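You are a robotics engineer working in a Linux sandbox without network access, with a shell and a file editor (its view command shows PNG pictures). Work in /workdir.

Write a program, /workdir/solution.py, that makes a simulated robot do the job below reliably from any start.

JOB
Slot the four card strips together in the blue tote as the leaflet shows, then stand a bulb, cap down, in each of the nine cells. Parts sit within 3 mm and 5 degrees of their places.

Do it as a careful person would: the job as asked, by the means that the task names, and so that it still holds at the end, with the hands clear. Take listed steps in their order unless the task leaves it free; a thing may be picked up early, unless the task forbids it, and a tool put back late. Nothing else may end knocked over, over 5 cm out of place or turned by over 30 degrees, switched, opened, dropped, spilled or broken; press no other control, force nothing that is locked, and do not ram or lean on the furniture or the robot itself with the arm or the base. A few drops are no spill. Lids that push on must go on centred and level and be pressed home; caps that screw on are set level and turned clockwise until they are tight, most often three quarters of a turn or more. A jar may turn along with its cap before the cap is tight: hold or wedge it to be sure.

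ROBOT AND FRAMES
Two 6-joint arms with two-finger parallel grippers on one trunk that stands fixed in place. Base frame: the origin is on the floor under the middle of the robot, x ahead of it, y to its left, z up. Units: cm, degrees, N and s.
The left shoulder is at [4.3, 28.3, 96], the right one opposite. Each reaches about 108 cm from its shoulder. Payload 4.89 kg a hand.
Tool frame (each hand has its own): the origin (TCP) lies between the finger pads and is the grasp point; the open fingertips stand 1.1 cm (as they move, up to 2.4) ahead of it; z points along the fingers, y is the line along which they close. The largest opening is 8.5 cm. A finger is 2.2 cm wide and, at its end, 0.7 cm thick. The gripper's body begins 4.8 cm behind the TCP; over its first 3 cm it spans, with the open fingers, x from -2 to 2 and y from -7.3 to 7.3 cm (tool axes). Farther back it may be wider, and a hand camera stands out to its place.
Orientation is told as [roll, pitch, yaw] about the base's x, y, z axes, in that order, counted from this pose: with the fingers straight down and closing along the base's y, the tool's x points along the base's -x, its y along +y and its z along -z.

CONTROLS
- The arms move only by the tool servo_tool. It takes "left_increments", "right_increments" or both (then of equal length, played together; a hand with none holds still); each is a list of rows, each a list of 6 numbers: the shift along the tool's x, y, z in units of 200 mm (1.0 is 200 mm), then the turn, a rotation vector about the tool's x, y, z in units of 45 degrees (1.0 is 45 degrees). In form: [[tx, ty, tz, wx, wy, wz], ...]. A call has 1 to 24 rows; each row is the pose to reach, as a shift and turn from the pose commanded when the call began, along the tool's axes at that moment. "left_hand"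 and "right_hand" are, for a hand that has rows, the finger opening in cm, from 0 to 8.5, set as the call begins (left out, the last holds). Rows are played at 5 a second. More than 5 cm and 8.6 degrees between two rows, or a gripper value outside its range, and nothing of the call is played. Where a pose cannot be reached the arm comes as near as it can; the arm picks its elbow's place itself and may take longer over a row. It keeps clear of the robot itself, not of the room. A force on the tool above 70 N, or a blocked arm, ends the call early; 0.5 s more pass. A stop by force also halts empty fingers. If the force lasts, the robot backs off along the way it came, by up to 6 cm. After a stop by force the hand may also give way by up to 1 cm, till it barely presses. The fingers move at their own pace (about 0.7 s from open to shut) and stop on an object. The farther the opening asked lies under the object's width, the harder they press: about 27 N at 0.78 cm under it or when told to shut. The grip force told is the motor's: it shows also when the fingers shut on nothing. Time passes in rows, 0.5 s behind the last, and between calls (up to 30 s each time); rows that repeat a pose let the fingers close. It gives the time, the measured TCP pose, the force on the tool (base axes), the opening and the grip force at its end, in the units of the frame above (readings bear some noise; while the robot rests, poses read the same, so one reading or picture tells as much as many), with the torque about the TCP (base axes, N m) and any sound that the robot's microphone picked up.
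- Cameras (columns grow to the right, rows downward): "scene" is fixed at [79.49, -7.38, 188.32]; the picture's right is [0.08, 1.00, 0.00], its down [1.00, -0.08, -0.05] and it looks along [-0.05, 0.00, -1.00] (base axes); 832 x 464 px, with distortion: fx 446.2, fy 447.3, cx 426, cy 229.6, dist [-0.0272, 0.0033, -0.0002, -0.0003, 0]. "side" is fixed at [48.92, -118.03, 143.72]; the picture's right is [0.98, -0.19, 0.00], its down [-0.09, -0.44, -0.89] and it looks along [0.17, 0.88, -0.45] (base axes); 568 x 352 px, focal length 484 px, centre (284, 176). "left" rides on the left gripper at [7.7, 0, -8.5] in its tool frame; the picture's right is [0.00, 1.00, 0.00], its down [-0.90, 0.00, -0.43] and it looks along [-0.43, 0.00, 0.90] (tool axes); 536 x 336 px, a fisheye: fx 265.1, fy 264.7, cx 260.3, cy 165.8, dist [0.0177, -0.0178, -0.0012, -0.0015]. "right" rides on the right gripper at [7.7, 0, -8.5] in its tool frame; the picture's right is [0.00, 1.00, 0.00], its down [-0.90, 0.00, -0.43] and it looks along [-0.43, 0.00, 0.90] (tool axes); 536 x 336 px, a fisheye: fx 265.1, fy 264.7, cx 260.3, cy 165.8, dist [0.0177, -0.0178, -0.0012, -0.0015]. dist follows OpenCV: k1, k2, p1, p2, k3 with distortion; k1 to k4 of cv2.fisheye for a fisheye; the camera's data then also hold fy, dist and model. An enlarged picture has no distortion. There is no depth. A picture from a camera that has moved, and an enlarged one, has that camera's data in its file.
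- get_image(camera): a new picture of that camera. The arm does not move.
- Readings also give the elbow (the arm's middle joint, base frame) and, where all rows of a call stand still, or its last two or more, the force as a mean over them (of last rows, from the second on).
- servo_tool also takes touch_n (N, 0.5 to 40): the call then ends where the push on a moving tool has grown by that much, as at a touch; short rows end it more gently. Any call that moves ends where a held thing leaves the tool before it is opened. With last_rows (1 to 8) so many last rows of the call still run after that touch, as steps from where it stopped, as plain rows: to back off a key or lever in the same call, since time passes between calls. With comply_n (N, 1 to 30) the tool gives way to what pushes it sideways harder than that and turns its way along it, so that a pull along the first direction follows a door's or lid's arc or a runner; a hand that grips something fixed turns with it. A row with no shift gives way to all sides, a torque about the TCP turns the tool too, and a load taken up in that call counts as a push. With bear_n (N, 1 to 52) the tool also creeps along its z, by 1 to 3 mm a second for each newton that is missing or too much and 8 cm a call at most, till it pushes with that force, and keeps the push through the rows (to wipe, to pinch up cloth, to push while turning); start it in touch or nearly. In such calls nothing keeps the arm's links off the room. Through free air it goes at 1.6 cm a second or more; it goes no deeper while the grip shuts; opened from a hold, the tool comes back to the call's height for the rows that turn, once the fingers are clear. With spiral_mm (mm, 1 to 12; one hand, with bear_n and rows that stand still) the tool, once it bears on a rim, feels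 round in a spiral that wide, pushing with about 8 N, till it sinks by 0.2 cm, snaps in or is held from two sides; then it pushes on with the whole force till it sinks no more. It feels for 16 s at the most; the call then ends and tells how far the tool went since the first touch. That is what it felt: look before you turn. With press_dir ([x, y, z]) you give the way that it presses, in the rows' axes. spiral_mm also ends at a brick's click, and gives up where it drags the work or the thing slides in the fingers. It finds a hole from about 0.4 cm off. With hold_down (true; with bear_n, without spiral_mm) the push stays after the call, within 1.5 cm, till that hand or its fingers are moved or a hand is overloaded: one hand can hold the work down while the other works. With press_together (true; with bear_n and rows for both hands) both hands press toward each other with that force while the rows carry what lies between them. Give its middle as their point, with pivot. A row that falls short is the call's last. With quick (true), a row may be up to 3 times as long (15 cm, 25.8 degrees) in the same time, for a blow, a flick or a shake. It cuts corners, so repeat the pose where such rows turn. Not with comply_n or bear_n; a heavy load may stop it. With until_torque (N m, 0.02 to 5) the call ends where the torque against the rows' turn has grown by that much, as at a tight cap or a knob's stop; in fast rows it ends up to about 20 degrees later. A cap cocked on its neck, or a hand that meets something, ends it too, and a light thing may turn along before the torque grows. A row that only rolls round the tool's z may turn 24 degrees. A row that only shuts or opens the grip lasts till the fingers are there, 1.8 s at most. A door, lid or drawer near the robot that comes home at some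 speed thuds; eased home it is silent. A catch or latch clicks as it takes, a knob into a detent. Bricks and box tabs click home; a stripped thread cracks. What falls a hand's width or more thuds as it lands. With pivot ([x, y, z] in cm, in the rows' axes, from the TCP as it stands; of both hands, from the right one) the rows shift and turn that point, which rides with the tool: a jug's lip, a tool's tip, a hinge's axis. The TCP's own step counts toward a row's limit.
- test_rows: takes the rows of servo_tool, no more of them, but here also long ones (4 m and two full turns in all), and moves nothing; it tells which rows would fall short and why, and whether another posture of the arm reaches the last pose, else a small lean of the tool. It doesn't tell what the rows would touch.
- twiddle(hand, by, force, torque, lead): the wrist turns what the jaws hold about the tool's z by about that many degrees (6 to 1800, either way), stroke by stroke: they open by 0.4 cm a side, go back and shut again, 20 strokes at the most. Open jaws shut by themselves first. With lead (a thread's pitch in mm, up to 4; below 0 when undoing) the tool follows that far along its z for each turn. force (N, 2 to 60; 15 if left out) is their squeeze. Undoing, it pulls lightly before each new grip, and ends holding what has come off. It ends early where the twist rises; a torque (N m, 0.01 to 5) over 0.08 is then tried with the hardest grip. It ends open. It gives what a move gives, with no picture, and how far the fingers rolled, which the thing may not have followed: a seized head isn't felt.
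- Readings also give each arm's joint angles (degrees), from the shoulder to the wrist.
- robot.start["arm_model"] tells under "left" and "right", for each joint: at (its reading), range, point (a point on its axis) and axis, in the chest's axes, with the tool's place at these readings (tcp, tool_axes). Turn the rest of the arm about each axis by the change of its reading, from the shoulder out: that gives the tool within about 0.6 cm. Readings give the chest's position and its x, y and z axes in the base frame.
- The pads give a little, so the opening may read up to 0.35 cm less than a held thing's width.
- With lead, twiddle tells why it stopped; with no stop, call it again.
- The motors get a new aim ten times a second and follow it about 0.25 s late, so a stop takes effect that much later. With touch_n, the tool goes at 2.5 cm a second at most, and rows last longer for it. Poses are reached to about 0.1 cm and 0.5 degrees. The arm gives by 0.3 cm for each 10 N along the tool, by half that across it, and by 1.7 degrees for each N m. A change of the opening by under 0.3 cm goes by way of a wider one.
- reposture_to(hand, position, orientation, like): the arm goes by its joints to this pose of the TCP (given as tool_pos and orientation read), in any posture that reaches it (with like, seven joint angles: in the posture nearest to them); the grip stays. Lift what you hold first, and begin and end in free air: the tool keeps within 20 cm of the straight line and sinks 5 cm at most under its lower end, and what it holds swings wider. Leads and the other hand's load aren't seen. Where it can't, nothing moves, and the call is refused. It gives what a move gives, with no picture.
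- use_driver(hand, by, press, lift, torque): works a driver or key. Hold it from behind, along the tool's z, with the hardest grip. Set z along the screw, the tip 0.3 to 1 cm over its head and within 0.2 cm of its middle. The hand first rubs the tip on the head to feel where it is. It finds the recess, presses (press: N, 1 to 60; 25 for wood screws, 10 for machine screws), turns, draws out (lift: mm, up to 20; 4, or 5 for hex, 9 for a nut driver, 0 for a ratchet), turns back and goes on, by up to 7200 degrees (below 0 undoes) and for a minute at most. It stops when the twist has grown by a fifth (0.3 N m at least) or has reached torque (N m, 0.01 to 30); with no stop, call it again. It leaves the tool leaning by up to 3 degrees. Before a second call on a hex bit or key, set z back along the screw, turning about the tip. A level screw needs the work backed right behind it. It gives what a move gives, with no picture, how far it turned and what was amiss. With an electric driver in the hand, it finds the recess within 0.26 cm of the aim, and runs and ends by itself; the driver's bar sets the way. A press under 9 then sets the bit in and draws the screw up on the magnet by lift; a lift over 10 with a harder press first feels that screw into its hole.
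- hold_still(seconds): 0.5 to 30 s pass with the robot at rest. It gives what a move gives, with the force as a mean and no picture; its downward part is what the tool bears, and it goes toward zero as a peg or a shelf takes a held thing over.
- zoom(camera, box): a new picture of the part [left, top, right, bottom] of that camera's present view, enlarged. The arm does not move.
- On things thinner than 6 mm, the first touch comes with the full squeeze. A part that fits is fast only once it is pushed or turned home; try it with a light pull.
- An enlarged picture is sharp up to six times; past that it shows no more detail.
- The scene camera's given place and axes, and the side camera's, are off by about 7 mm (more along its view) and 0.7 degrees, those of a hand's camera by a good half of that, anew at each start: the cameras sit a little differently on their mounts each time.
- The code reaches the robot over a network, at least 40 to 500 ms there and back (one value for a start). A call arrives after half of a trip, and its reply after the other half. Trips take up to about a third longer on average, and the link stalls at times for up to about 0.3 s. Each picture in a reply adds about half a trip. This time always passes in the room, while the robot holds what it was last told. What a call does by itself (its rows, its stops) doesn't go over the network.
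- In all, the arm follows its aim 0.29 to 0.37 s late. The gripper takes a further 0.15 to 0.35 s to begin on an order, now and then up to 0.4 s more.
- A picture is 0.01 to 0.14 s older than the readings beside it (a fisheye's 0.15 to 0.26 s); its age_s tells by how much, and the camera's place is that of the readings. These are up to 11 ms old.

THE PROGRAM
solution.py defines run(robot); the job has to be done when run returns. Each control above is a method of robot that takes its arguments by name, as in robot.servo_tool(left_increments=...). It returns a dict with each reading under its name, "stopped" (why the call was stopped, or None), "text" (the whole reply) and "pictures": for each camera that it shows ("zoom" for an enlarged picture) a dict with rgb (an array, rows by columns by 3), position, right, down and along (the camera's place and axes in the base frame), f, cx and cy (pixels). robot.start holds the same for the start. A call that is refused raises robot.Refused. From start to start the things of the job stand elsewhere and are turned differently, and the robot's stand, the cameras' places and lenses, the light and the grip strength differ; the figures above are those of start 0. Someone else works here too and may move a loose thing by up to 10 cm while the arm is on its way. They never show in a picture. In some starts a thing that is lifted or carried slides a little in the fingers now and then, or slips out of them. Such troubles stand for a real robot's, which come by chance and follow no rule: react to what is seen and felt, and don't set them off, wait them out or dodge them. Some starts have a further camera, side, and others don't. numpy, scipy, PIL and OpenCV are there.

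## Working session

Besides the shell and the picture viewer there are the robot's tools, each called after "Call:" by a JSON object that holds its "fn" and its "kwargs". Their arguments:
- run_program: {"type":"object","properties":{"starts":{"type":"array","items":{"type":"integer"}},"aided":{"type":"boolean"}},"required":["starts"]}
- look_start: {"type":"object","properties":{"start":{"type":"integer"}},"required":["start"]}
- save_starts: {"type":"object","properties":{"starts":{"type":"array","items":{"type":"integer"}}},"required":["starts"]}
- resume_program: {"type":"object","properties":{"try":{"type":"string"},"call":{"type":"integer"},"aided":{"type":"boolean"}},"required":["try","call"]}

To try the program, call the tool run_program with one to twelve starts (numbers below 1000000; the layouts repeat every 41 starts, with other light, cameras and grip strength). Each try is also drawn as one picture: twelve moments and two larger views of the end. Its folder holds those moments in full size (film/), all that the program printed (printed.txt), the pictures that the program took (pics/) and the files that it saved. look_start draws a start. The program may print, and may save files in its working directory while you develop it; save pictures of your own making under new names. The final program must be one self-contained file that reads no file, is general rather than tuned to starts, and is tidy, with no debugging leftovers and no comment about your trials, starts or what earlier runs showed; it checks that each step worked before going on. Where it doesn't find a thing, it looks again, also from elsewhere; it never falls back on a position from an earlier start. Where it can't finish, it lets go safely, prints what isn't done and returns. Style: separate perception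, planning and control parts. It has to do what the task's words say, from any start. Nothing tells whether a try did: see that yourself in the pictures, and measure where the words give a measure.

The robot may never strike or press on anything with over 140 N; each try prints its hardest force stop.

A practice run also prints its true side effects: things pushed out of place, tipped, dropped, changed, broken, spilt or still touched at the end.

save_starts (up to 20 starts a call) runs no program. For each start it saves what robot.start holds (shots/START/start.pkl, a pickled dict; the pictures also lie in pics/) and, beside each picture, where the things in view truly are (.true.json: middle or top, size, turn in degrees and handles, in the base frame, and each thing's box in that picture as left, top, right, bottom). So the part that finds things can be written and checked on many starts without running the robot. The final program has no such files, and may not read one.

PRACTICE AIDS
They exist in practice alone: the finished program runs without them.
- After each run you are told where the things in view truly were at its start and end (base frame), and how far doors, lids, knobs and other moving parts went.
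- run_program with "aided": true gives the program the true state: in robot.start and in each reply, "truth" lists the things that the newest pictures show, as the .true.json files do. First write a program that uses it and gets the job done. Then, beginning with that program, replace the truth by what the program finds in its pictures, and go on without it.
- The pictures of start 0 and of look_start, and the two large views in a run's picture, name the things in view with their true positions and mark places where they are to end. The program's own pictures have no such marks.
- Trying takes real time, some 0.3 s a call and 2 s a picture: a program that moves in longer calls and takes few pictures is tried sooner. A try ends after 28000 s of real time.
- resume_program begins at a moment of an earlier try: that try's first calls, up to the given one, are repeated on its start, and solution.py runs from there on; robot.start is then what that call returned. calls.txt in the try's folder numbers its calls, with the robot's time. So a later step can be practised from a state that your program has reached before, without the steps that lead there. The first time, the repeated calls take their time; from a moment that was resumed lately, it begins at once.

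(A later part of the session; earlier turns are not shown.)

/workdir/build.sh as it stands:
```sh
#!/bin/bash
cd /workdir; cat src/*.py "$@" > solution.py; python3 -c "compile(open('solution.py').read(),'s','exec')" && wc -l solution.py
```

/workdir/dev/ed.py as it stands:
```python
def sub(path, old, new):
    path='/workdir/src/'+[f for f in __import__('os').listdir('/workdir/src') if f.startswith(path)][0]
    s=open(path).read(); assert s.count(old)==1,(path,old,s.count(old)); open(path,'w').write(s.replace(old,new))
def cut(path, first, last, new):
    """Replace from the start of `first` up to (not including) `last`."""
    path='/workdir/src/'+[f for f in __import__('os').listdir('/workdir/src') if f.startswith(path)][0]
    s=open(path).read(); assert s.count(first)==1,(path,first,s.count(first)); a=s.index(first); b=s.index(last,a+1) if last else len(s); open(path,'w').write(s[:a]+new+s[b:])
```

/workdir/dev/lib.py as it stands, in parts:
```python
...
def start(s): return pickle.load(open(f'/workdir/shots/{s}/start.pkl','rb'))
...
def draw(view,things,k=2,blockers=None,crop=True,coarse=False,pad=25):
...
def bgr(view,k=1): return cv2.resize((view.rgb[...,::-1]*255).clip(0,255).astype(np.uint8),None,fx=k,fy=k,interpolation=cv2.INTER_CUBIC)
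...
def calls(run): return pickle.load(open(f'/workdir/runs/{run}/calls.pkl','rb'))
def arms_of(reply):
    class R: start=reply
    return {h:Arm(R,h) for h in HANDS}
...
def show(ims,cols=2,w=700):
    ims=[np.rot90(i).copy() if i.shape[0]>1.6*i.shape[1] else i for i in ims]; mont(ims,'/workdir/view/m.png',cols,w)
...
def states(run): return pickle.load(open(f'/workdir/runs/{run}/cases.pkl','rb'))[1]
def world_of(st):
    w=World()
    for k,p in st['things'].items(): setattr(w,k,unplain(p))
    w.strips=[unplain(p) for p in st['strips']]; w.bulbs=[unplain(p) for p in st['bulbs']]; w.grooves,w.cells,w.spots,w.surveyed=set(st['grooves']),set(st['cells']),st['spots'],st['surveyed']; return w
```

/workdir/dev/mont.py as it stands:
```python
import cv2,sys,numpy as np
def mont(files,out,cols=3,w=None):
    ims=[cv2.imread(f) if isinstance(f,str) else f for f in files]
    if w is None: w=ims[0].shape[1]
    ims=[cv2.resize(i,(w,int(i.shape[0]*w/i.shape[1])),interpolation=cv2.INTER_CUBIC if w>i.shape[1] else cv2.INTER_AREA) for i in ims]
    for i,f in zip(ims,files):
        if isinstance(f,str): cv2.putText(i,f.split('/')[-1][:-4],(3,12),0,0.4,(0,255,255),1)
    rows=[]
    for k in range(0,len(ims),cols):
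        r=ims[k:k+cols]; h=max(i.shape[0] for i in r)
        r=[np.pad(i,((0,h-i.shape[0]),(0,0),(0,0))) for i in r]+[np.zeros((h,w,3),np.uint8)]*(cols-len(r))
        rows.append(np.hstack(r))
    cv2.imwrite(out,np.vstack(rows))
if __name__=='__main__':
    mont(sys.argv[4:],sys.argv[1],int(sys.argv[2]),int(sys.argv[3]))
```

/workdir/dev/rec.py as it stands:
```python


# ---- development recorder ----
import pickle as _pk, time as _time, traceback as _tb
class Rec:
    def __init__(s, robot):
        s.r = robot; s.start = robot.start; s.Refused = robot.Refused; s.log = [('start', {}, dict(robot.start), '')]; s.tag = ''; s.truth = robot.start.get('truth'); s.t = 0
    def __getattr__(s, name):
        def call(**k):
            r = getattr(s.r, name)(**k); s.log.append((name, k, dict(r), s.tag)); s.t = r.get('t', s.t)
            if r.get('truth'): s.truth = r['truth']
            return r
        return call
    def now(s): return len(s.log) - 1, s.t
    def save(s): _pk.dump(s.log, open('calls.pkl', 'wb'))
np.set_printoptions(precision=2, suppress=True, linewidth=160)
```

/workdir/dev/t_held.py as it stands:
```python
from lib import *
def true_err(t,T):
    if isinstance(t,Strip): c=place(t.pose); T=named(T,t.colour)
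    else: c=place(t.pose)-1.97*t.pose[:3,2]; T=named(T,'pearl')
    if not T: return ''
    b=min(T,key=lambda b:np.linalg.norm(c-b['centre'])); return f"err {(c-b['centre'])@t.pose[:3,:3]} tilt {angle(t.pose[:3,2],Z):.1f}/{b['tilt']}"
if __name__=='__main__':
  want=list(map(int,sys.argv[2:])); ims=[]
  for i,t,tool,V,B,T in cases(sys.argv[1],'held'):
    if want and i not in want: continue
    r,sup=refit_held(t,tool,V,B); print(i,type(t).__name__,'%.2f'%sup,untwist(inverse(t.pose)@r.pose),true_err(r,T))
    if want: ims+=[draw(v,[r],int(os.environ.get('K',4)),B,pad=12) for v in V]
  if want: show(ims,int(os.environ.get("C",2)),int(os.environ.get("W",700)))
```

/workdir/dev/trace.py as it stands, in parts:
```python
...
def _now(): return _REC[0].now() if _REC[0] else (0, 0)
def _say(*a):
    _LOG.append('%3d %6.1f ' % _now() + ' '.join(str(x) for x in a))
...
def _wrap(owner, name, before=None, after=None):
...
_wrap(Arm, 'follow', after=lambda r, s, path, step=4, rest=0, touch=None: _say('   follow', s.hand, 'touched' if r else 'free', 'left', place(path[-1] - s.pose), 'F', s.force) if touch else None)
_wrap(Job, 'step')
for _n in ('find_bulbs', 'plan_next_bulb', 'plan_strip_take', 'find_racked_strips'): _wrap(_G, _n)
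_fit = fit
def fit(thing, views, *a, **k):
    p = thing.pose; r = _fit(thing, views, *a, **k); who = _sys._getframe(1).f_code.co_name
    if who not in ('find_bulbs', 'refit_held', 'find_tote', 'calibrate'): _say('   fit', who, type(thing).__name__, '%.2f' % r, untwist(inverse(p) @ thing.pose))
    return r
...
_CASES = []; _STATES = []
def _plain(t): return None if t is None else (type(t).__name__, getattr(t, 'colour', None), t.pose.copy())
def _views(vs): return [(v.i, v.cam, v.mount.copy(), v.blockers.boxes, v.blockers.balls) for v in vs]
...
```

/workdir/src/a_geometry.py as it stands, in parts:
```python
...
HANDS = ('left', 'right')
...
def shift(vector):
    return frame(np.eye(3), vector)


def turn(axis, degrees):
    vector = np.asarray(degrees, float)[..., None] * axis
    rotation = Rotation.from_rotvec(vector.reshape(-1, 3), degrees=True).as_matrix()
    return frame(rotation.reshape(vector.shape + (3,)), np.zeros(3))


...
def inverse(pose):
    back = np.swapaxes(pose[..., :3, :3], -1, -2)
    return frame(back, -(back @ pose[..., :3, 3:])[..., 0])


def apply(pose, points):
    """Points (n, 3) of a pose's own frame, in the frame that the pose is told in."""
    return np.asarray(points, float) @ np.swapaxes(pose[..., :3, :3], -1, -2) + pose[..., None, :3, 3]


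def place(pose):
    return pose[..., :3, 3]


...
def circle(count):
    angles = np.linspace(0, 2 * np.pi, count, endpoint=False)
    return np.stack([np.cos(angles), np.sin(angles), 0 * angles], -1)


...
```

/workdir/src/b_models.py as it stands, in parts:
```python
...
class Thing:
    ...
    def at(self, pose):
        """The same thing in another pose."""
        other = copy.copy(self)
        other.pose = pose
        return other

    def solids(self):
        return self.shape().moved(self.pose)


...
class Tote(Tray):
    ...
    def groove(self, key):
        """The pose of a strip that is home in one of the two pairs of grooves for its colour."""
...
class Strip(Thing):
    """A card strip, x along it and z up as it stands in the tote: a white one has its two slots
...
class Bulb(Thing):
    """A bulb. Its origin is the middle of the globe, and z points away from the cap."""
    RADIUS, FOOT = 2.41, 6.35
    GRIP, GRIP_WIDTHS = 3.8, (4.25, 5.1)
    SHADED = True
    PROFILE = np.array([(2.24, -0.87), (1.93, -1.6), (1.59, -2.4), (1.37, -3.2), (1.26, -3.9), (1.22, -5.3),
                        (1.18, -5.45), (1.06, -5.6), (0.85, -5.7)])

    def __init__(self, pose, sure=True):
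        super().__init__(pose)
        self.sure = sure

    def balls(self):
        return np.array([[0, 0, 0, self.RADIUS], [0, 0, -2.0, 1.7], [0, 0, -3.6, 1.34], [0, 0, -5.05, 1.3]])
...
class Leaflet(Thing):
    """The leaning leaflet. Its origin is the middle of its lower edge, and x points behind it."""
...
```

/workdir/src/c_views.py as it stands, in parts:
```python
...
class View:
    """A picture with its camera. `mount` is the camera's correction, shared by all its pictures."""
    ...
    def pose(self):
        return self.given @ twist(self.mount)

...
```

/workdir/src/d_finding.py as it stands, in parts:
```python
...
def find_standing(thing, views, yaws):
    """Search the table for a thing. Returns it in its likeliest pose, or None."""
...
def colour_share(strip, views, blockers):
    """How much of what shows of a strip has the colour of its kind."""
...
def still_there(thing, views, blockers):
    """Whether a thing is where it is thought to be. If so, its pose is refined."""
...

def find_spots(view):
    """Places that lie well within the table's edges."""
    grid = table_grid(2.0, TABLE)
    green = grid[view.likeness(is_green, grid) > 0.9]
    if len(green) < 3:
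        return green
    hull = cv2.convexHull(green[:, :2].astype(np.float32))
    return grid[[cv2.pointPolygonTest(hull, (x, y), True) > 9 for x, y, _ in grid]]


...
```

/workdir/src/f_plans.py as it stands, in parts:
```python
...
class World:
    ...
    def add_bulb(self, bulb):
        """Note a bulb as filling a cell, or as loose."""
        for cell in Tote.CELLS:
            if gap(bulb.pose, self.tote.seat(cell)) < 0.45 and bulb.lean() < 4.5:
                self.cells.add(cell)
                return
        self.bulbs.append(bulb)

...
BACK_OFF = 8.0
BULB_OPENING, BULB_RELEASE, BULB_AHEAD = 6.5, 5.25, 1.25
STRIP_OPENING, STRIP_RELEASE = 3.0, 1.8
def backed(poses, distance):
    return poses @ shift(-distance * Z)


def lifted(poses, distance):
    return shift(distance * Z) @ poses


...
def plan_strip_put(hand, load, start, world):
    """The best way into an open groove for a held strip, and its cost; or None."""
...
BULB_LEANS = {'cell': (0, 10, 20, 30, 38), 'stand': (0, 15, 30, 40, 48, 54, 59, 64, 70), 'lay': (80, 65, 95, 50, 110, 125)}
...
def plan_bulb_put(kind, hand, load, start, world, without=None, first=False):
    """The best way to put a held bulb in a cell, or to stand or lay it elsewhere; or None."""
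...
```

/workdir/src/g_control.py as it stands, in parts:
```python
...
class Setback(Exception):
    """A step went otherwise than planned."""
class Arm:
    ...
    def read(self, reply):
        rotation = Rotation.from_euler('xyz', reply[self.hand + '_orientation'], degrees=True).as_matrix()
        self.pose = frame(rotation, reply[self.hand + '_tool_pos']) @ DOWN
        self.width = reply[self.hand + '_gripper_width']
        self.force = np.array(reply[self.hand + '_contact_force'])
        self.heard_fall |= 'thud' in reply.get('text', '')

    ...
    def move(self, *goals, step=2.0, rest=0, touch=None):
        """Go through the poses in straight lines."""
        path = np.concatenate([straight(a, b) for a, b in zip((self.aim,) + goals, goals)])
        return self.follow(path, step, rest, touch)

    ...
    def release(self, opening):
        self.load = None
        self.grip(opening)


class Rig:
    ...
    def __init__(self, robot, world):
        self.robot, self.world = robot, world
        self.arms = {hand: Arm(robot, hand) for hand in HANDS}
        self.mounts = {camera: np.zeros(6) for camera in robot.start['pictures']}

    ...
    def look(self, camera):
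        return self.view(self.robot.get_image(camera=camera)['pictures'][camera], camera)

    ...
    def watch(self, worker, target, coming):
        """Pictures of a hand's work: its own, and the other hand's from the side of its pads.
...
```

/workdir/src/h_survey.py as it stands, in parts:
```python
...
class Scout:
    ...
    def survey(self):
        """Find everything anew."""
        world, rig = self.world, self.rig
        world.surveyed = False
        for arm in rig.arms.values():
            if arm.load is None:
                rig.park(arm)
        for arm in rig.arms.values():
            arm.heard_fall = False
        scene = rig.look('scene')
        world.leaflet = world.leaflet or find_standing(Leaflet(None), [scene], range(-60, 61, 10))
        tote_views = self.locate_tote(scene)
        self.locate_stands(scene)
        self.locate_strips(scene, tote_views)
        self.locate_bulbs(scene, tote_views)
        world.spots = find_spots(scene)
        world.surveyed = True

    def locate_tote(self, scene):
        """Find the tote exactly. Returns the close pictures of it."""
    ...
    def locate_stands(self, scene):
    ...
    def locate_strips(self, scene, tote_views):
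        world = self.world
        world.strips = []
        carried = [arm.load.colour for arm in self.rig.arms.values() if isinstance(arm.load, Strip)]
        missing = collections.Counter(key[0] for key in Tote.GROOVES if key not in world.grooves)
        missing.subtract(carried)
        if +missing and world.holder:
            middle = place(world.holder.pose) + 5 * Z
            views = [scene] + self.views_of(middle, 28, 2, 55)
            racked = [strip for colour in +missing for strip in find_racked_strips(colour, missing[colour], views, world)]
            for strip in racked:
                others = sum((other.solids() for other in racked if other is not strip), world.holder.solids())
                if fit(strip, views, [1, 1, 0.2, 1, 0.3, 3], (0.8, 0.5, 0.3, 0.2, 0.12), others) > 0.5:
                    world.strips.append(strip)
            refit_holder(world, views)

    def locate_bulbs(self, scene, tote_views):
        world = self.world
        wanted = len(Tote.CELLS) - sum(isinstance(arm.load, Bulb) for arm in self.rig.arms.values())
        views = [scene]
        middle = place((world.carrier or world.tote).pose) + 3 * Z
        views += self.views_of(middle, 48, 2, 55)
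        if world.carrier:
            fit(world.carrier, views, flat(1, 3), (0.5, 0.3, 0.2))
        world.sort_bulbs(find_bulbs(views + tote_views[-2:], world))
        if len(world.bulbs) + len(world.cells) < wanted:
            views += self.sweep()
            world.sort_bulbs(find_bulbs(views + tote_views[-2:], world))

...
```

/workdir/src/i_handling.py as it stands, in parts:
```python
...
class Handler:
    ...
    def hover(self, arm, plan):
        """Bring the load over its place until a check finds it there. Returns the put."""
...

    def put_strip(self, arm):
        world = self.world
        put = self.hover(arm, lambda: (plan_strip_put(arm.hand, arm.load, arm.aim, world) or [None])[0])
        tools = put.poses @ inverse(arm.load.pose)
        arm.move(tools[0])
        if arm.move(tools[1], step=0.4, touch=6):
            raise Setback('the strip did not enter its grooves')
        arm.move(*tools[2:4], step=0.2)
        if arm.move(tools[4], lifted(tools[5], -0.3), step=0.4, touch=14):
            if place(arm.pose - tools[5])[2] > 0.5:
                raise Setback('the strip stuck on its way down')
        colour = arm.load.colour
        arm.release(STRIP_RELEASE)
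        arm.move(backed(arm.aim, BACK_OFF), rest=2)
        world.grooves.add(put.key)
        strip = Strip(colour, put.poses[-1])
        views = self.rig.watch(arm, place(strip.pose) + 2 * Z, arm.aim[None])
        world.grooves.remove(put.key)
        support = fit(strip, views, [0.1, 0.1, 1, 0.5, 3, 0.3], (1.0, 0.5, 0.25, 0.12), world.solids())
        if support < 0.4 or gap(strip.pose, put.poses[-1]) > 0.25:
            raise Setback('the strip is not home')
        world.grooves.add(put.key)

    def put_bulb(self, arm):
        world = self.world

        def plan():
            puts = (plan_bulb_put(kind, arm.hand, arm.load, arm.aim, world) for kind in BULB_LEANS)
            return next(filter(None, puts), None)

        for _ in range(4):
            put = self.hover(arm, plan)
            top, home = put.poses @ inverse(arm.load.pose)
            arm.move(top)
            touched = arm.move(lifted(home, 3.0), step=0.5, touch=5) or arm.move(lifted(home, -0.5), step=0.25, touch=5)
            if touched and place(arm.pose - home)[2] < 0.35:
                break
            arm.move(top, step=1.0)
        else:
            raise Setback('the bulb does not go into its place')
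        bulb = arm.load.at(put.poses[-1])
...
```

```bash
cd /workdir/dev && python3 - <<'EOF'
from ed import *
cut('b_',"    PROFILE = ","\n    def __init__(self, pose, sure","""    PROFILE = np.array([(2.24, -0.87), (1.96, -1.6), (1.6, -2.4), (1.37, -3.2), (1.27, -3.9), (1.29, -5.4),
                        (1.26, -5.53), (1.14, -5.69), (0.88, -5.79)])
""")
sub('g_',"{camera: np.zeros(6) for camera in robot.start['pictures']}","{camera: np.zeros(6) for camera in HANDS + ('scene',)}")
cut('i_',"    def put_strip(",None,'''    def put_strip(self, arm):
        world = self.world
        for _ in range(4):
            put = self.hover(arm, lambda: (plan_strip_put(arm.hand, arm.load, arm.aim, world) or [None])[0])
            if self.insert_strip(arm, put.poses @ inverse(arm.load.pose)):
                break
        else:
            raise Setback('the strip does not go into its grooves')
        strip = arm.load.at(put.poses[-1])
        arm.release(STRIP_RELEASE)
        arm.move(backed(arm.aim, BACK_OFF), rest=2)
        if not is_home(strip, self.rig.watch(arm, place(strip.pose) + 2 * Z, arm.aim[None]), world.solids()):
            raise Setback('the strip is not home')
        world.grooves.add(put.key)

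    @staticmethod
    def insert_strip(arm, tools):
        """Lead the strip into its grooves. Where it catches, lift it out again and return False."""
        arm.move(tools[0])
        if not arm.move(tools[1], step=0.4, touch=5):
            arm.move(*tools[2:4], step=0.2)
            arm.move(tools[4], lifted(tools[5], -0.3), step=0.4, touch=12)
            if place(arm.pose - tools[5])[2] < 0.4:
                return True
        arm.move(lifted(arm.aim, place(tools[0] - arm.aim)[2]), step=1.0)
        return False

    def put_bulb(self, arm):
        world = self.world

        def plan():
            puts = (plan_bulb_put(kind, arm.hand, arm.load, arm.aim, world) for kind in BULB_LEANS)
            return next(filter(None, puts), None)

        for attempt in range(4):
            put = self.hover(arm, plan)
            if self.seat_bulb(arm, *put.poses @ inverse(arm.load.pose), attempt):
                break
        else:
            raise Setback('the bulb does not go into its place')
        bulb = arm.load.at(put.poses[-1])
        arm.release(BULB_RELEASE if put.tray is world.tote else BULB_OPENING)
        arm.move(backed(arm.aim, 2), step=0.6)
        arm.move(backed(arm.aim, BACK_OFF - 2), rest=2)
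        if not still_there(bulb, [self.rig.look(arm.hand)], world.solids()):
            raise Setback('the bulb did not stay where it was put')
        world.add_bulb(bulb)

    @staticmethod
    def seat_bulb(arm, top, home, attempt):
        """Lower the bulb until it bears on the floor. Where its cap meets a socket's rim, try just beside;
        if that fails too, lift it out again and return False."""
        arm.move(top)
        if not arm.move(lifted(home, 3.0), step=0.5, touch=5):
            for offset in np.vstack([np.zeros(3), 0.13 * apply(turn(Z, 45 * attempt), circle(4))]):
                aim = shift(offset) @ home
                if offset.any():
                    arm.move(lifted(aim, 2.9), step=0.5)
                touched = arm.move(lifted(aim, -0.6), step=0.25, touch=3)
                height = place(arm.pose - home)[2]
                if touched and height < 0.35:
                    return True
                if not 1.6 < height < 2.8:
                    break
        arm.move(lifted(arm.aim, place(top - arm.aim)[2]), step=1.0)
        return False


''')
sub('d_',"def find_spots(",'''def is_home(strip, views, blockers):
    """Whether a strip is seen in this very pose."""
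    seen = strip.at(strip.pose)
    support = fit(seen, views, [0.1, 0.1, 1, 0.5, 3, 0.3], (1.0, 0.5, 0.25, 0.12), blockers)
    rise = np.abs(apply(inverse(strip.pose) @ seen.pose, np.outer([-1, 1], X) * strip.half[0])[:, 2]).max()
    return support > 0.45 and rise < 0.25 and colour_share(seen, views, blockers) > 0.3


def find_spots(''')
sub('h_',"""        for arm in rig.arms.values():
            arm.heard_fall = False
        scene = rig.look('scene')
        world.leaflet = world.leaflet or find_standing(Leaflet(None), [scene], range(-60, 61, 10))
        tote_views = self.locate_tote(scene)
        self.locate_stands(scene)
""","""        scene = rig.look('scene')
        world.leaflet = world.leaflet or find_standing(Leaflet(None), [scene], range(-60, 61, 10))
        tote_views = self.locate_tote(scene)
        world.surveyed = any(arm.load for arm in rig.arms.values())
        for arm in rig.arms.values():
            arm.heard_fall = world.surveyed
        if world.surveyed:
            return
        self.locate_stands(scene)
""")
sub('h_',"""        carried = [arm.load.colour for arm in self.rig.arms.values() if isinstance(arm.load, Strip)]
        missing = collections.Counter(key[0] for key in Tote.GROOVES if key not in world.grooves)
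        missing.subtract(carried)
""","""        for key in Tote.GROOVES:
            world.grooves.discard(key)
            if is_home(Strip(key[0], world.tote.groove(key)), tote_views, world.solids()):
                world.grooves.add(key)
        missing = collections.Counter(key[0] for key in Tote.GROOVES if key not in world.grooves)
""")
sub('h_',"        wanted = len(Tote.CELLS) - sum(isinstance(arm.load, Bulb) for arm in self.rig.arms.values())\n","")
sub('h_',"len(world.cells) < wanted:","len(world.cells) < len(Tote.CELLS):")
s=open('trace.py').read()
s=s.replace("if who not in ('find_bulbs', 'refit_held', 'find_tote', 'calibrate')","if who not in ('find_bulbs', 'refit_held', 'find_tote', 'calibrate', '<genexpr>', 'locate_stands')")
s=s.replace("_wrap(Job, 'step')\n","_wrap(Job, 'step')\n_wrap(_G, 'colour_share', after=lambda r, *a: _say('   share %.2f' % r))\n")
s+="_wrap(_G, 'is_home', before=lambda t, vs, b: _CASES.append(('home', _now()[0], _plain(t), None, _views(vs), (b.boxes, b.balls))))\n"
open('trace.py','w').write(s)
EOF
python3 t_held.py 010_start0 | grep Bulb; cd ..; ./build.sh dev/rec.py dev/trace.py
```

```text
171 Bulb 0.93 [ 0.01 -0.04  0.09 -0.17  0.11  0.  ] err [0.01 0.05 0.02] tilt 0.3/0
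178 Bulb 0.94 [ 0.02  0.04  0.04 -0.37 -1.24  0.  ] err [0.08 0.06 0.05] tilt 1.3/1
196 Bulb 0.96 [-0.18  0.08  0.1  -0.4  -0.14 -0.  ] err [-0.06 -0.09  0.05] tilt 0.2/1
215 Bulb 0.83 [ 0.01  0.11  0.06  0.25  0.3  -0.  ] err [-0.07  0.06  0.04] tilt 0.4/0
234 Bulb 0.88 [ 0.02 -0.04  0.05 -1.01  0.13  0.  ] err [-0.02 -0.06 -0.01] tilt 0.9/1
253 Bulb 0.86 [-0.07  0.09  0.14 -0.54  0.67  0.  ] err [0.08 0.1  0.07] tilt 0.5/0
272 Bulb 0.87 [-0.07  0.04  0.06 -0.5   0.56 -0.  ] err [-0.06  0.1   0.01] tilt 1.2/1
281 Bulb 0.92 [-0.07 -0.15 -0.05 -1.07 -0.39  0.  ] err [-0.05 -0.04  0.02] tilt 1.4/1
299 Bulb 0.93 [-0.   -0.05  0.06  1.05  0.36  0.  ] err [-0.03 -0.06 -0.03] tilt 0.8/1
318 Bulb 0.88 [-0.   -0.13  0.09  0.78 -0.02  0.  ] err [ 0.01 -0.02  0.01] tilt 0.7/1
336 Bulb 0.81 [ 0.07  0.2   0.58  0.35 -0.42 -0.  ] err [0.08 0.11 0.06] tilt 0.3/1
2006 solution.py
```

Call:
{"fn": "run_program", "kwargs": {"starts": [1,10,24,33,36], "aided": true}}

```text
start 1: the program ran to its end; ended at 816 s after 350 calls; force stops 0; side effects: none; picture: runs/011_start1/film.png
truly, at the start (base frame, cm): divider tote middle [75.6, 7.3, 76.8], turned -11.0 degrees; white partition strip middle [75.7, 42.4, 78.1], turned 11.0 degrees; brown partition strip middle [76.7, 37.5, 78.1], turned 11.0 degrees; white partition strip middle [77.6, 32.6, 78.1], turned 11.0 degrees; brown partition strip middle [78.6, 27.7, 78.1], turned 11.0 degrees; pearl bulb middle [100.3, -19.1, 78.4], turned 73.0 degrees; pearl bulb middle [61.4, -32.7, 78.4], turned 119.0 degrees; pearl bulb middle [72.9, -41.9, 78.4], turned -52.0 degrees; pearl bulb middle [61.3, -24.4, 78.4], turned 52.0 degrees; pearl bulb middle [88.9, -11.6, 78.4], turned 93.0 degrees; pearl bulb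 middle [104.0, -29.4, 78.4], turned 69.0 degrees; pearl bulb middle [82.4, -43.8, 78.4], turned -80.0 degrees; pearl bulb middle [61.2, -12.7, 78.4], turned 20.0 degrees; pearl bulb middle [93.3, -41.5, 78.4], turned 159.0 degrees; bulb carrier middle [77.5, -25.5, 75.4], turned -90.0 degrees; strip holder middle [77.1, 35.1, 75.3], turned -79.0 degrees
truly, at the end (base frame, cm): divider tote middle [75.6, 7.2, 76.8], turned -12.0 degrees; white partition strip middle [74.9, 3.6, 77.7], turned -12.0 degrees; brown partition strip middle [79.6, 6.4, 77.7], turned -102.0 degrees; white partition strip middle [76.4, 10.8, 77.7], turned -12.0 degrees; brown partition strip middle [71.7, 8.0, 77.7], turned 78.0 degrees; pearl bulb middle [83.4, 5.6, 78.8], turned 98.0 degrees; pearl bulb middle [66.4, 1.5, 78.8], turned 61.0 degrees; pearl bulb middle [75.6, 7.1, 78.8], turned -12.0 degrees; pearl bulb middle [74.2, 0.0, 78.8], turned 58.0 degrees; pearl bulb middle [77.2, 14.4, 78.8], turned 139.0 degrees; pearl bulb middle [85.0, 12.9, 78.8], turned 130.0 degrees; pearl bulb middle [69.4, 16.1, 78.8], turned -153.0 degrees; pearl bulb middle [67.8, 8.8, 78.8], turned 61.0 degrees; pearl bulb middle [81.9, -1.6, 78.8], turned -84.0 degrees; bulb carrier middle [77.5, -25.5, 75.4], turned -90.0 degrees
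Setback: no clear way to park the right arm.
Setback: no brown strip can be taken.
Setback: no brown strip can be taken.
Setback: no brown strip can be taken.
ine 1886, in work
    self.step()
    ~~~~~~~~~^^
  File "solution.py", line 1945, in g
    if before: before(*a, **k)
               ~~~~~~^^^^^^^^^
  File "solution.py", line 2001, in _before_step
    if len(S) > 2 and len(set(S[-3:])) == 1 and not any('PUT' in l for l in _LOG[[k for k, l in enumerate(_LOG) if 'SETBACK' in l][-3]:]): raise _Stop('same setback three times')
                                                                                                                                           ^^^^^^^^^^^^^^^^^^^^^^^^^^^^^^^^^^^^^^^
<run_path>._Stop: same setback three times

calls 350 t 815

start 10: the program ran to its end; ended at 280 s after 119 calls; force stops 0; side effects: none; picture: runs/011_start10/film.png
truly, at the start (base frame, cm): divider tote middle [81.9, 6.8, 76.8], turned -20.0 degrees; white partition strip middle [77.6, 42.2, 78.1], turned -11.0 degrees; brown partition strip middle [76.6, 37.3, 78.1], turned -11.0 degrees; white partition strip middle [75.7, 32.4, 78.1], turned -11.0 degrees; brown partition strip middle [74.8, 27.4, 78.1], turned -11.0 degrees; pearl bulb middle [82.7, -45.5, 78.4], turned -95.0 degrees; pearl bulb middle [98.8, -20.0, 76.0], turned -89.0 degrees; pearl bulb middle [65.0, -28.4, 78.4], turned 11.0 degrees; pearl bulb middle [74.6, -13.5, 76.3], turned 56.0 degrees; pearl bulb middle [87.0, -28.3, 79.0], turned 58.0 degrees; pearl bulb middle [93.1, -43.6, 78.4], turned -15.0 degrees; pearl bulb middle [69.6, -43.5, 78.4], turned -153.0 degrees; pearl bulb middle [78.8, -25.5, 79.0], turned -72.0 degrees; pearl bulb middle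 [111.6, -21.8, 78.4], turned -49.0 degrees; strip holder middle [76.2, 34.8, 75.3], turned -101.0 degrees; bulb carrier middle [82.5, -25.5, 75.4], turned -90.0 degrees
truly, at the end (base frame, cm): divider tote middle [82.0, 6.8, 76.8], turned -19.0 degrees; white partition strip middle [77.7, 40.9, 76.7], turned -11.0 degrees; brown partition strip middle [76.7, 37.5, 78.1], turned -11.0 degrees; white partition strip middle [80.7, 3.3, 77.7], turned -19.0 degrees; brown partition strip middle [74.8, 27.7, 78.1], turned -11.0 degrees; pearl bulb middle [82.7, -45.5, 78.4], turned -95.0 degrees; pearl bulb middle [98.8, -20.0, 76.0], turned -89.0 degrees; pearl bulb middle [65.0, -28.4, 78.4], turned 11.0 degrees; pearl bulb middle [74.6, -13.5, 76.3], turned 56.0 degrees; pearl bulb middle [87.0, -28.3, 79.0], turned 58.0 degrees; pearl bulb middle [93.1, -43.6, 78.4], turned -15.0 degrees; pearl bulb middle [69.6, -43.5, 78.4], turned -153.0 degrees; pearl bulb middle [78.8, -25.5, 79.0], turned -72.0 degrees; pearl bulb middle [111.6, -21.8, 78.4], turned -49.0 degrees; bulb carrier middle [82.5, -25.5, 75.4], turned -90.0 degrees
Setback: the left hand lost what it held.
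Setback: no white strip can be taken.
Setback: no white strip can be taken.
Setback: no white strip can be taken.
ine 1886, in work
    self.step()
    ~~~~~~~~~^^
  File "solution.py", line 1945, in g
    if before: before(*a, **k)
               ~~~~~~^^^^^^^^^
  File "solution.py", line 2001, in _before_step
    if len(S) > 2 and len(set(S[-3:])) == 1 and not any('PUT' in l for l in _LOG[[k for k, l in enumerate(_LOG) if 'SETBACK' in l][-3]:]): raise _Stop('same setback three times')
                                                                                                                                           ^^^^^^^^^^^^^^^^^^^^^^^^^^^^^^^^^^^^^^^
<run_path>._Stop: same setback three times

calls 119 t 280

start 24: the program ran to its end; ended at 812 s after 356 calls; force stops 0; side effects: none; picture: runs/011_start24/film.png
truly, at the start (base frame, cm): divider tote middle [88.5, 11.1, 76.8], turned -78.0 degrees; white partition strip middle [81.2, 48.2, 78.1], turned 0.0 degrees; brown partition strip middle [81.2, 43.2, 78.1], turned 0.0 degrees; white partition strip middle [81.2, 38.2, 78.1], turned 0.0 degrees; brown partition strip middle [81.2, 33.2, 78.1], turned 0.0 degrees; pearl bulb middle [95.5, -12.5, 79.0], turned -90.0 degrees; pearl bulb middle [85.2, -45.4, 76.0], turned -14.0 degrees; pearl bulb middle [92.6, -39.3, 78.4], turned -113.0 degrees; pearl bulb middle [106.1, -26.3, 78.4], turned 104.0 degrees; pearl bulb middle [72.3, -35.9, 78.4], turned 84.0 degrees; pearl bulb middle [72.5, -14.5, 78.4], turned -107.0 degrees; pearl bulb middle [68.4, -2.7, 78.4], turned -123.0 degrees; pearl bulb middle [87.3, -8.6, 76.3], turned -57.0 degrees; pearl bulb middle [77.9, -36.6, 76.0], turned -9.0 degrees; bulb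 carrier middle [87.5, -20.5, 75.4], turned -90.0 degrees
truly, at the end (base frame, cm): divider tote middle [88.6, 11.2, 76.8], turned -78.0 degrees; white partition strip middle [92.2, 12.1, 77.7], turned -78.0 degrees; brown partition strip middle [87.7, 15.2, 77.7], turned 12.0 degrees; white partition strip middle [85.0, 10.5, 77.7], turned -78.0 degrees; brown partition strip middle [89.4, 7.4, 77.7], turned 13.0 degrees; pearl bulb middle [94.1, 20.6, 78.8], turned -80.0 degrees; pearl bulb middle [97.5, 5.1, 78.8], turned 48.0 degrees; pearl bulb middle [86.8, 19.0, 78.8], turned 18.0 degrees; pearl bulb middle [90.3, 3.5, 78.8], turned 170.0 degrees; pearl bulb middle [79.6, 17.4, 78.8], turned -107.0 degrees; pearl bulb middle [88.6, 11.3, 78.8], turned -56.0 degrees; pearl bulb middle [95.8, 12.9, 78.8], turned -49.0 degrees; pearl bulb middle [83.2, 1.8, 78.8], turned 9.0 degrees; pearl bulb middle [81.3, 9.7, 78.8], turned 85.0 degrees
Setback: no white strip can be taken.
Done: four strips and nine bulbs are in the tote.
calls 356 t 812

start 33: the program ran to its end; ended at 124 s after 45 calls; force stops 0; side effects: none; picture: runs/011_start33/film.png
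truly, at the start (base frame, cm): divider tote middle [84.8, 2.5, 76.8], turned -82.0 degrees; white partition strip middle [81.8, 43.4, 78.1], turned 31.0 degrees; brown partition strip middle [84.4, 39.1, 78.1], turned 31.0 degrees; white partition strip middle [87.0, 34.8, 78.1], turned 31.0 degrees; brown partition strip middle [89.5, 30.5, 78.1], turned 31.0 degrees; pearl bulb middle [92.1, -16.7, 79.0], turned -92.0 degrees; pearl bulb middle [66.3, -19.4, 78.4], turned -168.0 degrees; pearl bulb middle [81.7, -28.6, 79.0], turned -169.0 degrees; pearl bulb middle [83.1, -20.1, 79.0], turned 180.0 degrees; pearl bulb middle [87.2, -42.1, 78.4], turned -45.0 degrees; pearl bulb middle [68.0, -34.2, 78.4], turned 110.0 degrees; pearl bulb middle [110.9, -17.1, 78.4], turned 21.0 degrees; pearl bulb middle [66.2, -11.2, 78.4], turned 145.0 degrees; pearl bulb middle [77.8, -48.8, 78.4], turned -38.0 degrees; strip holder middle [85.7, 37.0, 75.3], turned -59.0 degrees; bulb carrier middle [83.8, -24.4, 75.4], turned -92.0 degrees
truly, at the end (base frame, cm): divider tote middle [84.8, 2.5, 76.8], turned -82.0 degrees; white partition strip middle [81.8, 43.4, 78.1], turned 31.0 degrees; brown partition strip middle [84.4, 39.1, 78.1], turned 31.0 degrees; white partition strip middle [87.0, 34.8, 78.1], turned 31.0 degrees; brown partition strip middle [89.5, 30.5, 78.1], turned 31.0 degrees; pearl bulb middle [92.1, -16.7, 79.0], turned -92.0 degrees; pearl bulb middle [66.3, -19.4, 78.4], turned -168.0 degrees; pearl bulb middle [81.7, -28.6, 79.0], turned -169.0 degrees; pearl bulb middle [83.1, -20.1, 79.0], turned 180.0 degrees; pearl bulb middle [87.2, -42.1, 78.4], turned -45.0 degrees; pearl bulb middle [68.0, -34.2, 78.4], turned 110.0 degrees; pearl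 bulb middle [110.9, -17.1, 78.4], turned 21.0 degrees; pearl bulb middle [66.2, -11.2, 78.4], turned 145.0 degrees; pearl bulb middle [77.8, -48.8, 78.4], turned -38.0 degrees; bulb carrier middle [83.8, -24.4, 75.4], turned -92.0 degrees
Setback: no white strip can be taken.
Setback: no white strip can be taken.
Setback: no white strip can be taken.
ine 1886, in work
    self.step()
    ~~~~~~~~~^^
  File "solution.py", line 1945, in g
    if before: before(*a, **k)
               ~~~~~~^^^^^^^^^
  File "solution.py", line 2001, in _before_step
    if len(S) > 2 and len(set(S[-3:])) == 1 and not any('PUT' in l for l in _LOG[[k for k, l in enumerate(_LOG) if 'SETBACK' in l][-3]:]): raise _Stop('same setback three times')
                                                                                                                                           ^^^^^^^^^^^^^^^^^^^^^^^^^^^^^^^^^^^^^^^
<run_path>._Stop: same setback three times

calls 45 t 123

start 36: the program ran to its end; ended at 677 s after 252 calls; force stops 0; side effects: none; picture: runs/011_start36/film.png
truly, at the start (base frame, cm): divider tote middle [74.4, 5.1, 76.8], turned -85.0 degrees; white partition strip middle [76.2, 40.0, 78.1], turned -32.0 degrees; brown partition strip middle [73.5, 35.8, 78.1], turned -32.0 degrees; white partition strip middle [70.9, 31.5, 78.1], turned -32.0 degrees; brown partition strip middle [68.2, 27.3, 78.1], turned -32.0 degrees; pearl bulb middle [57.2, 11.9, 78.4], turned -12.0 degrees; pearl bulb middle [88.9, -26.3, 76.0], turned -90.0 degrees; pearl bulb middle [56.6, -12.0, 78.4], turned 17.0 degrees; pearl bulb middle [81.9, -44.4, 78.4], turned 3.0 degrees; pearl bulb middle [89.0, -17.7, 76.0], turned 50.0 degrees; pearl bulb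 middle [76.2, -25.0, 79.0], turned -165.0 degrees; pearl bulb middle [70.6, -12.7, 78.4], turned 170.0 degrees; pearl bulb middle [55.4, -3.5, 78.4], turned 1.0 degrees; pearl bulb middle [56.2, -33.5, 76.0], turned 100.0 degrees; bulb carrier middle [72.5, -25.5, 75.4], turned -90.0 degrees; strip holder middle [72.2, 33.7, 75.3], turned -122.0 degrees
truly, at the end (base frame, cm): divider tote middle [74.4, 5.1, 76.8], turned -85.0 degrees; white partition strip middle [70.8, 4.7, 77.7], turned -85.0 degrees; brown partition strip middle [74.8, 1.1, 77.7], turned 5.0 degrees; white partition strip middle [78.1, 5.4, 77.7], turned -85.0 degrees; brown partition strip middle [74.1, 9.1, 77.7], turned 5.0 degrees; pearl bulb middle [57.2, 11.9, 78.4], turned -12.0 degrees; pearl bulb middle [88.9, -26.3, 76.0], turned -90.0 degrees; pearl bulb middle [56.6, -12.0, 78.4], turned 17.0 degrees; pearl bulb middle [81.9, -44.4, 78.4], turned 3.0 degrees; pearl bulb middle [89.0, -17.7, 76.0], turned 50.0 degrees; pearl bulb middle [76.2, -25.0, 79.0], turned -165.0 degrees; pearl bulb middle [70.6, -12.7, 78.4], turned 170.0 degrees; pearl bulb middle [55.4, -3.5, 78.4], turned 1.0 degrees; pearl bulb middle [56.2, -33.5, 76.0], turned 100.0 degrees; bulb carrier middle [72.5, -25.5, 75.4], turned -90.0 degrees; leaflet middle [102.5, -3.5, 87.3], turned -82.0 degrees
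Setback: no white strip can be taken.
Setback: no white strip can be taken.
Setback: the left arm stopped: it fell short.
Setback: no white strip can be taken.
Setback: a bulb is not where it seemed to be.
Setback: no white strip can be taken.
Setback: no white strip can be taken.
Setback: no white strip can be taken.
ine 1886, in work
    self.step()
    ~~~~~~~~~^^
  File "solution.py", line 1945, in g
    if before: before(*a, **k)
               ~~~~~~^^^^^^^^^
  File "solution.py", line 2001, in _before_step
    if len(S) > 2 and len(set(S[-3:])) == 1 and not any('PUT' in l for l in _LOG[[k for k, l in enumerate(_LOG) if 'SETBACK' in l][-3]:]): raise _Stop('same setback three times')
                                                                                                                                           ^^^^^^^^^^^^^^^^^^^^^^^^^^^^^^^^^^^^^^^
<run_path>._Stop: same setback three times

calls 252 t 676
```

```bash
cd /workdir && for s in 1 10 24 33 36; do echo "== $s"; grep -E "SETB|SURVEY|locate_strips|refit_holder|Holder \[" runs/011_start$s/log.txt | cut -c1-130 | awk '{$2=""; print}' | head -22; done
```

```text
== 1
22  fit locate_strips Strip 0.91 [-0.38 -0.01 0.01 -0.14 0.02 -0.38]
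22  fit locate_strips Strip 0.88 [ 0.19 -0.08 -0.02 -0.35 0.01 0.26]
22  fit locate_strips Strip 0.88 [ 0.09 0.09 -0.02 0.03 -0.02 0.2 ]
22  fit locate_strips Strip 0.91 [-0.04 0.03 0.01 -0.4 -0.01 0.51]
22  fit refit_holder Holder 0.73 [-0.16 0.58 -0. -0. -0. 0.13]
28  SURVEY grooves [] cells 0 bulbs 9 strips 4
28  Holder [77.07 35.1 74. ] yaw 10.9 tilt 0.0
89  SETBACK in take no clear way to park the right arm
102  fit locate_strips Strip 0.89 [ 0.01 0.08 -0.05 -0.05 -0.01 0.12]
102  fit refit_holder Holder 0.86 [ 0. -0.04 -0. -0. -0. 0.13]
108  SURVEY grooves [('brown', 1), ('white', -1), ('white', 1)] cells 0 bulbs 9 strips 1
108  Holder [77.08 35.07 74. ] yaw 11.0 tilt 0.0
312  fit refit_holder Holder 0.86 [-0. 0.03 -0. -0. -0. -0.02]
318  SURVEY grooves [('brown', -1), ('white', -1), ('white', 1)] cells 9 bulbs 0 strips 0
318  Holder [77.07 35.1 74. ] yaw 11.0 tilt 0.0
318  SETBACK in step no brown strip can be taken
329  fit refit_holder Holder 0.85 [-0.03 0.02 -0. -0. 0. -0.02]
334  SURVEY grooves [('white', -1), ('white', 1)] cells 9 bulbs 0 strips 0
334  Holder [77.04 35.11 74. ] yaw 10.9 tilt 0.0
334  SETBACK in step no brown strip can be taken
345  fit refit_holder Holder 0.85 [ 0.01 0. -0. -0. 0. 0. ]
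350  SURVEY grooves [('white', -1), ('white', 1)] cells 9 bulbs 0 strips 0
== 10
21  fit locate_strips Strip 0.92 [-0.02 -0.21 -0.15 -0.24 -0.07 1.08]
21  fit locate_strips Strip 0.75 [-0.25 0.02 -0.11 0.14 0.01 -0.35]
21  fit locate_strips Strip 0.89 [ 0.11 0.01 -0.09 0.36 0.02 -0.26]
21  fit locate_strips Strip 0.79 [ 0.08 -0.03 -0.1 -0.38 -0.04 0.02]
21  fit refit_holder Holder 0.68 [ 0.31 0.53 -0. 0. 0. 0.08]
26  SURVEY grooves [] cells 0 bulbs 9 strips 4
26  Holder [76.23 34.96 74. ] yaw -10.5 tilt 0.0
34  SETBACK in follow the left hand lost what it held
46  fit locate_strips Strip 0.83 [-0.32 -0.09 -0.02 -0.1 -0.05 0.01]
46  fit locate_strips Strip 0.22 [ 0.16 -0.23 -0.1 0.08 0.01 -1.36]
46  fit locate_strips Strip 0.67 [-0.04 0.07 -0.01 -1.1 0.01 0.12]
46  fit locate_strips Strip 0.85 [ 0.15 0.13 -0.09 0.04 0.03 0.36]
46  fit refit_holder Holder 0.33 [-0.05 0.08 -0. 0. 0. 0.45]
51  SURVEY grooves [] cells 0 bulbs 10 strips 3
51  Holder [76.2 35.06 74. ] yaw -10.1 tilt 0.0
84  SETBACK in step no white strip can be taken
98  fit locate_strips Strip 0.21 [-0.21 -0.63 0.09 -0.19 -0.01 -0.28]
98  fit locate_strips Strip 0.68 [ 0.1 0.12 -0.01 0.01 -0.02 0.24]
98  fit locate_strips Strip 0.90 [ 0.08 0.11 -0.1 -0.14 0.02 0.07]
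98  fit refit_holder Holder 0.56 [ 0.03 0.06 -0. -0. 0. 0.25]
103  SURVEY grooves [('white', -1)] cells 0 bulbs 9 strips 2
103  Holder [76.24 35.1 74. ] yaw -10.1 tilt 0.0
== 24
21  fit locate_strips Strip 0.80 [ 0.01 -0.15 -0.04 0.02 0.01 -0.06]
21  fit locate_strips Strip 0.83 [ 0.05 -0.16 -0.03 -0.1 0.05 0.15]
21  fit locate_strips Strip 0.83 [ 0.33 -0.02 -0.06 -0.1 0.07 0.49]
21  fit locate_strips Strip 0.75 [-0.07 0.13 -0.07 0.38 0.03 0.21]
21  fit refit_holder Holder 0.91 [ 0.3 0.13 -0. -0. 0. -0.01]
26  SURVEY grooves [] cells 0 bulbs 9 strips 4
26  Holder [81.26 40.77 74. ] yaw 0.2 tilt 0.0
338  fit refit_holder Holder 0.92 [ 0.01 0.34 -0. -0. 0. 0.27]
343  SURVEY grooves [('brown', -1), ('brown', 1), ('white', -1)] cells 9 bulbs 0 strips 0
343  Holder [81.26 41.12 74. ] yaw 0.5 tilt 0.0
343  SETBACK in step no white strip can be taken
355  SURVEY grooves [('brown', -1), ('brown', 1), ('white', -1), ('white', 1)] cells 9 bulbs 0 strips 0
355  Holder [81.26 41.12 74. ] yaw 0.5 tilt 0.0
== 33
20  SURVEY grooves [] cells 0 bulbs 9 strips 0
20  SETBACK in step no white strip can be taken
33  SURVEY grooves [] cells 0 bulbs 9 strips 0
33  SETBACK in step no white strip can be taken
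45  SURVEY grooves [] cells 0 bulbs 9 strips 0
45  SETBACK in step no white strip can be taken
if  > 2 and len(set(S[-3:])) == 1 and not any('PUT' in l for l in _LOG[[k for k, l in enumerate(_LOG) if 'SETBACK' in l]
== 36
22  fit locate_strips Strip 0.43 [-0.18 -0.24 0.06 -0.39 -0.02 1.81]
22  fit locate_strips Strip 0.60 [-0.29 0.14 0.29 0.59 0.02 0.38]
22  fit locate_strips Strip 0.63 [-0.25 0.03 0.04 -0.59 -0.05 -0.79]
22  fit locate_strips Strip 0.41 [-0.72 0.07 -0.02 -0.53 0. 0.35]
22  fit refit_holder Holder 0.21 [ 0.4 -0.16 -0. 0. 0. 0.17]
27  SURVEY grooves [] cells 0 bulbs 9 strips 2
27  Holder [70.22 33.01 74. ] yaw -31.6 tilt 0.0
51  SETBACK in step no white strip can be taken
63  fit locate_strips Strip 0.41 [-0.13 0.13 -0.04 0.58 -0.04 0.34]
63  fit locate_strips Strip 0.57 [-0.2 0.11 0.02 -0.3 -0.09 1.14]
63  fit locate_strips Strip 0.65 [-0.26 0.02 -0.03 -0.33 -0.13 -0.18]
63  fit refit_holder Holder 0.21 [ 0.06 0.3 -0. -0. 0. -0. ]
78  SURVEY grooves [('white', -1)] cells 0 bulbs 9 strips 2
78  Holder [70.44 33.23 74. ] yaw -31.6 tilt 0.0
78  SETBACK in step no white strip can be taken
89  fit locate_strips Strip 0.51 [ 0.61 0.03 0.02 -0.15 -0.1 0.85]
89  fit locate_strips Strip 0.58 [-0.24 0.09 0.03 -0.34 -0.09 1.06]
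89  fit locate_strips Strip 0.69 [ 0.44 -0.06 -0.02 -0.37 -0.14 -0.01]
89  fit refit_holder Holder 0.21 [ 0.01 0.48 -0. 0. 0. -0.13]
104  SURVEY grooves [('white', -1)] cells 0 bulbs 9 strips 3
104  Holder [70.7 33.64 74. ] yaw -31.8 tilt 0.0
171  SETBACK in follow the left arm stopped: it fell short
```

```bash
cd /workdir/dev && cat >> lib.py <<'EOF'
def views_in(run,a,b):
    """Views of calls a..b with the mounts of the next snapshot."""
    log=calls(run); S=states(run); st=next((s for s in S if s['i']>=b),S[-1]); out=[]; last=log[0][2]
    for i,(n,k,r,tag) in enumerate(log[:b+1]):
        if 'left_tool_pos' in r: last=r
        if n in ('get_image','zoom') and i>=a:
            c=k['camera']; v=View(r['pictures'][c if n=='get_image' else 'zoom'],st['mounts'].get(c,np.zeros(6))); A=arms_of(last)
            v.blockers=A['left'].solids()+A['right'].solids(); v.cam,v.truth,v.i=c,r.get('truth'),i; out.append(v)
    return out,world_of(st)
EOF
python3 - <<'EOF'
from lib import *
V,w=views_in('011_start36',0,22); print([(v.i,v.cam) for v in V])
ims=[draw(v,w.strips+[w.holder],3,pad=30) for v in (V[0],V[-2],V[-1])]
V,w=views_in('011_start33',0,20); ims+=[bgr(V[0])[100:400,400:750]]
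V,w=views_in('011_start10',30,46); print([(v.i,v.cam) for v in V]); ims+=[draw(v,w.strips+[w.holder],3,pad=30) for v in V[-2:]]
show(ims,3,500)
EOF
```

```text
[(3, 'scene'), (5, 'left'), (7, 'left'), (9, 'left'), (13, 'right'), (15, 'right'), (17, 'right'), (20, 'left'), (22, 'left')]
[(37, 'scene'), (40, 'left'), (42, 'left'), (44, 'left'), (46, 'left')]
```

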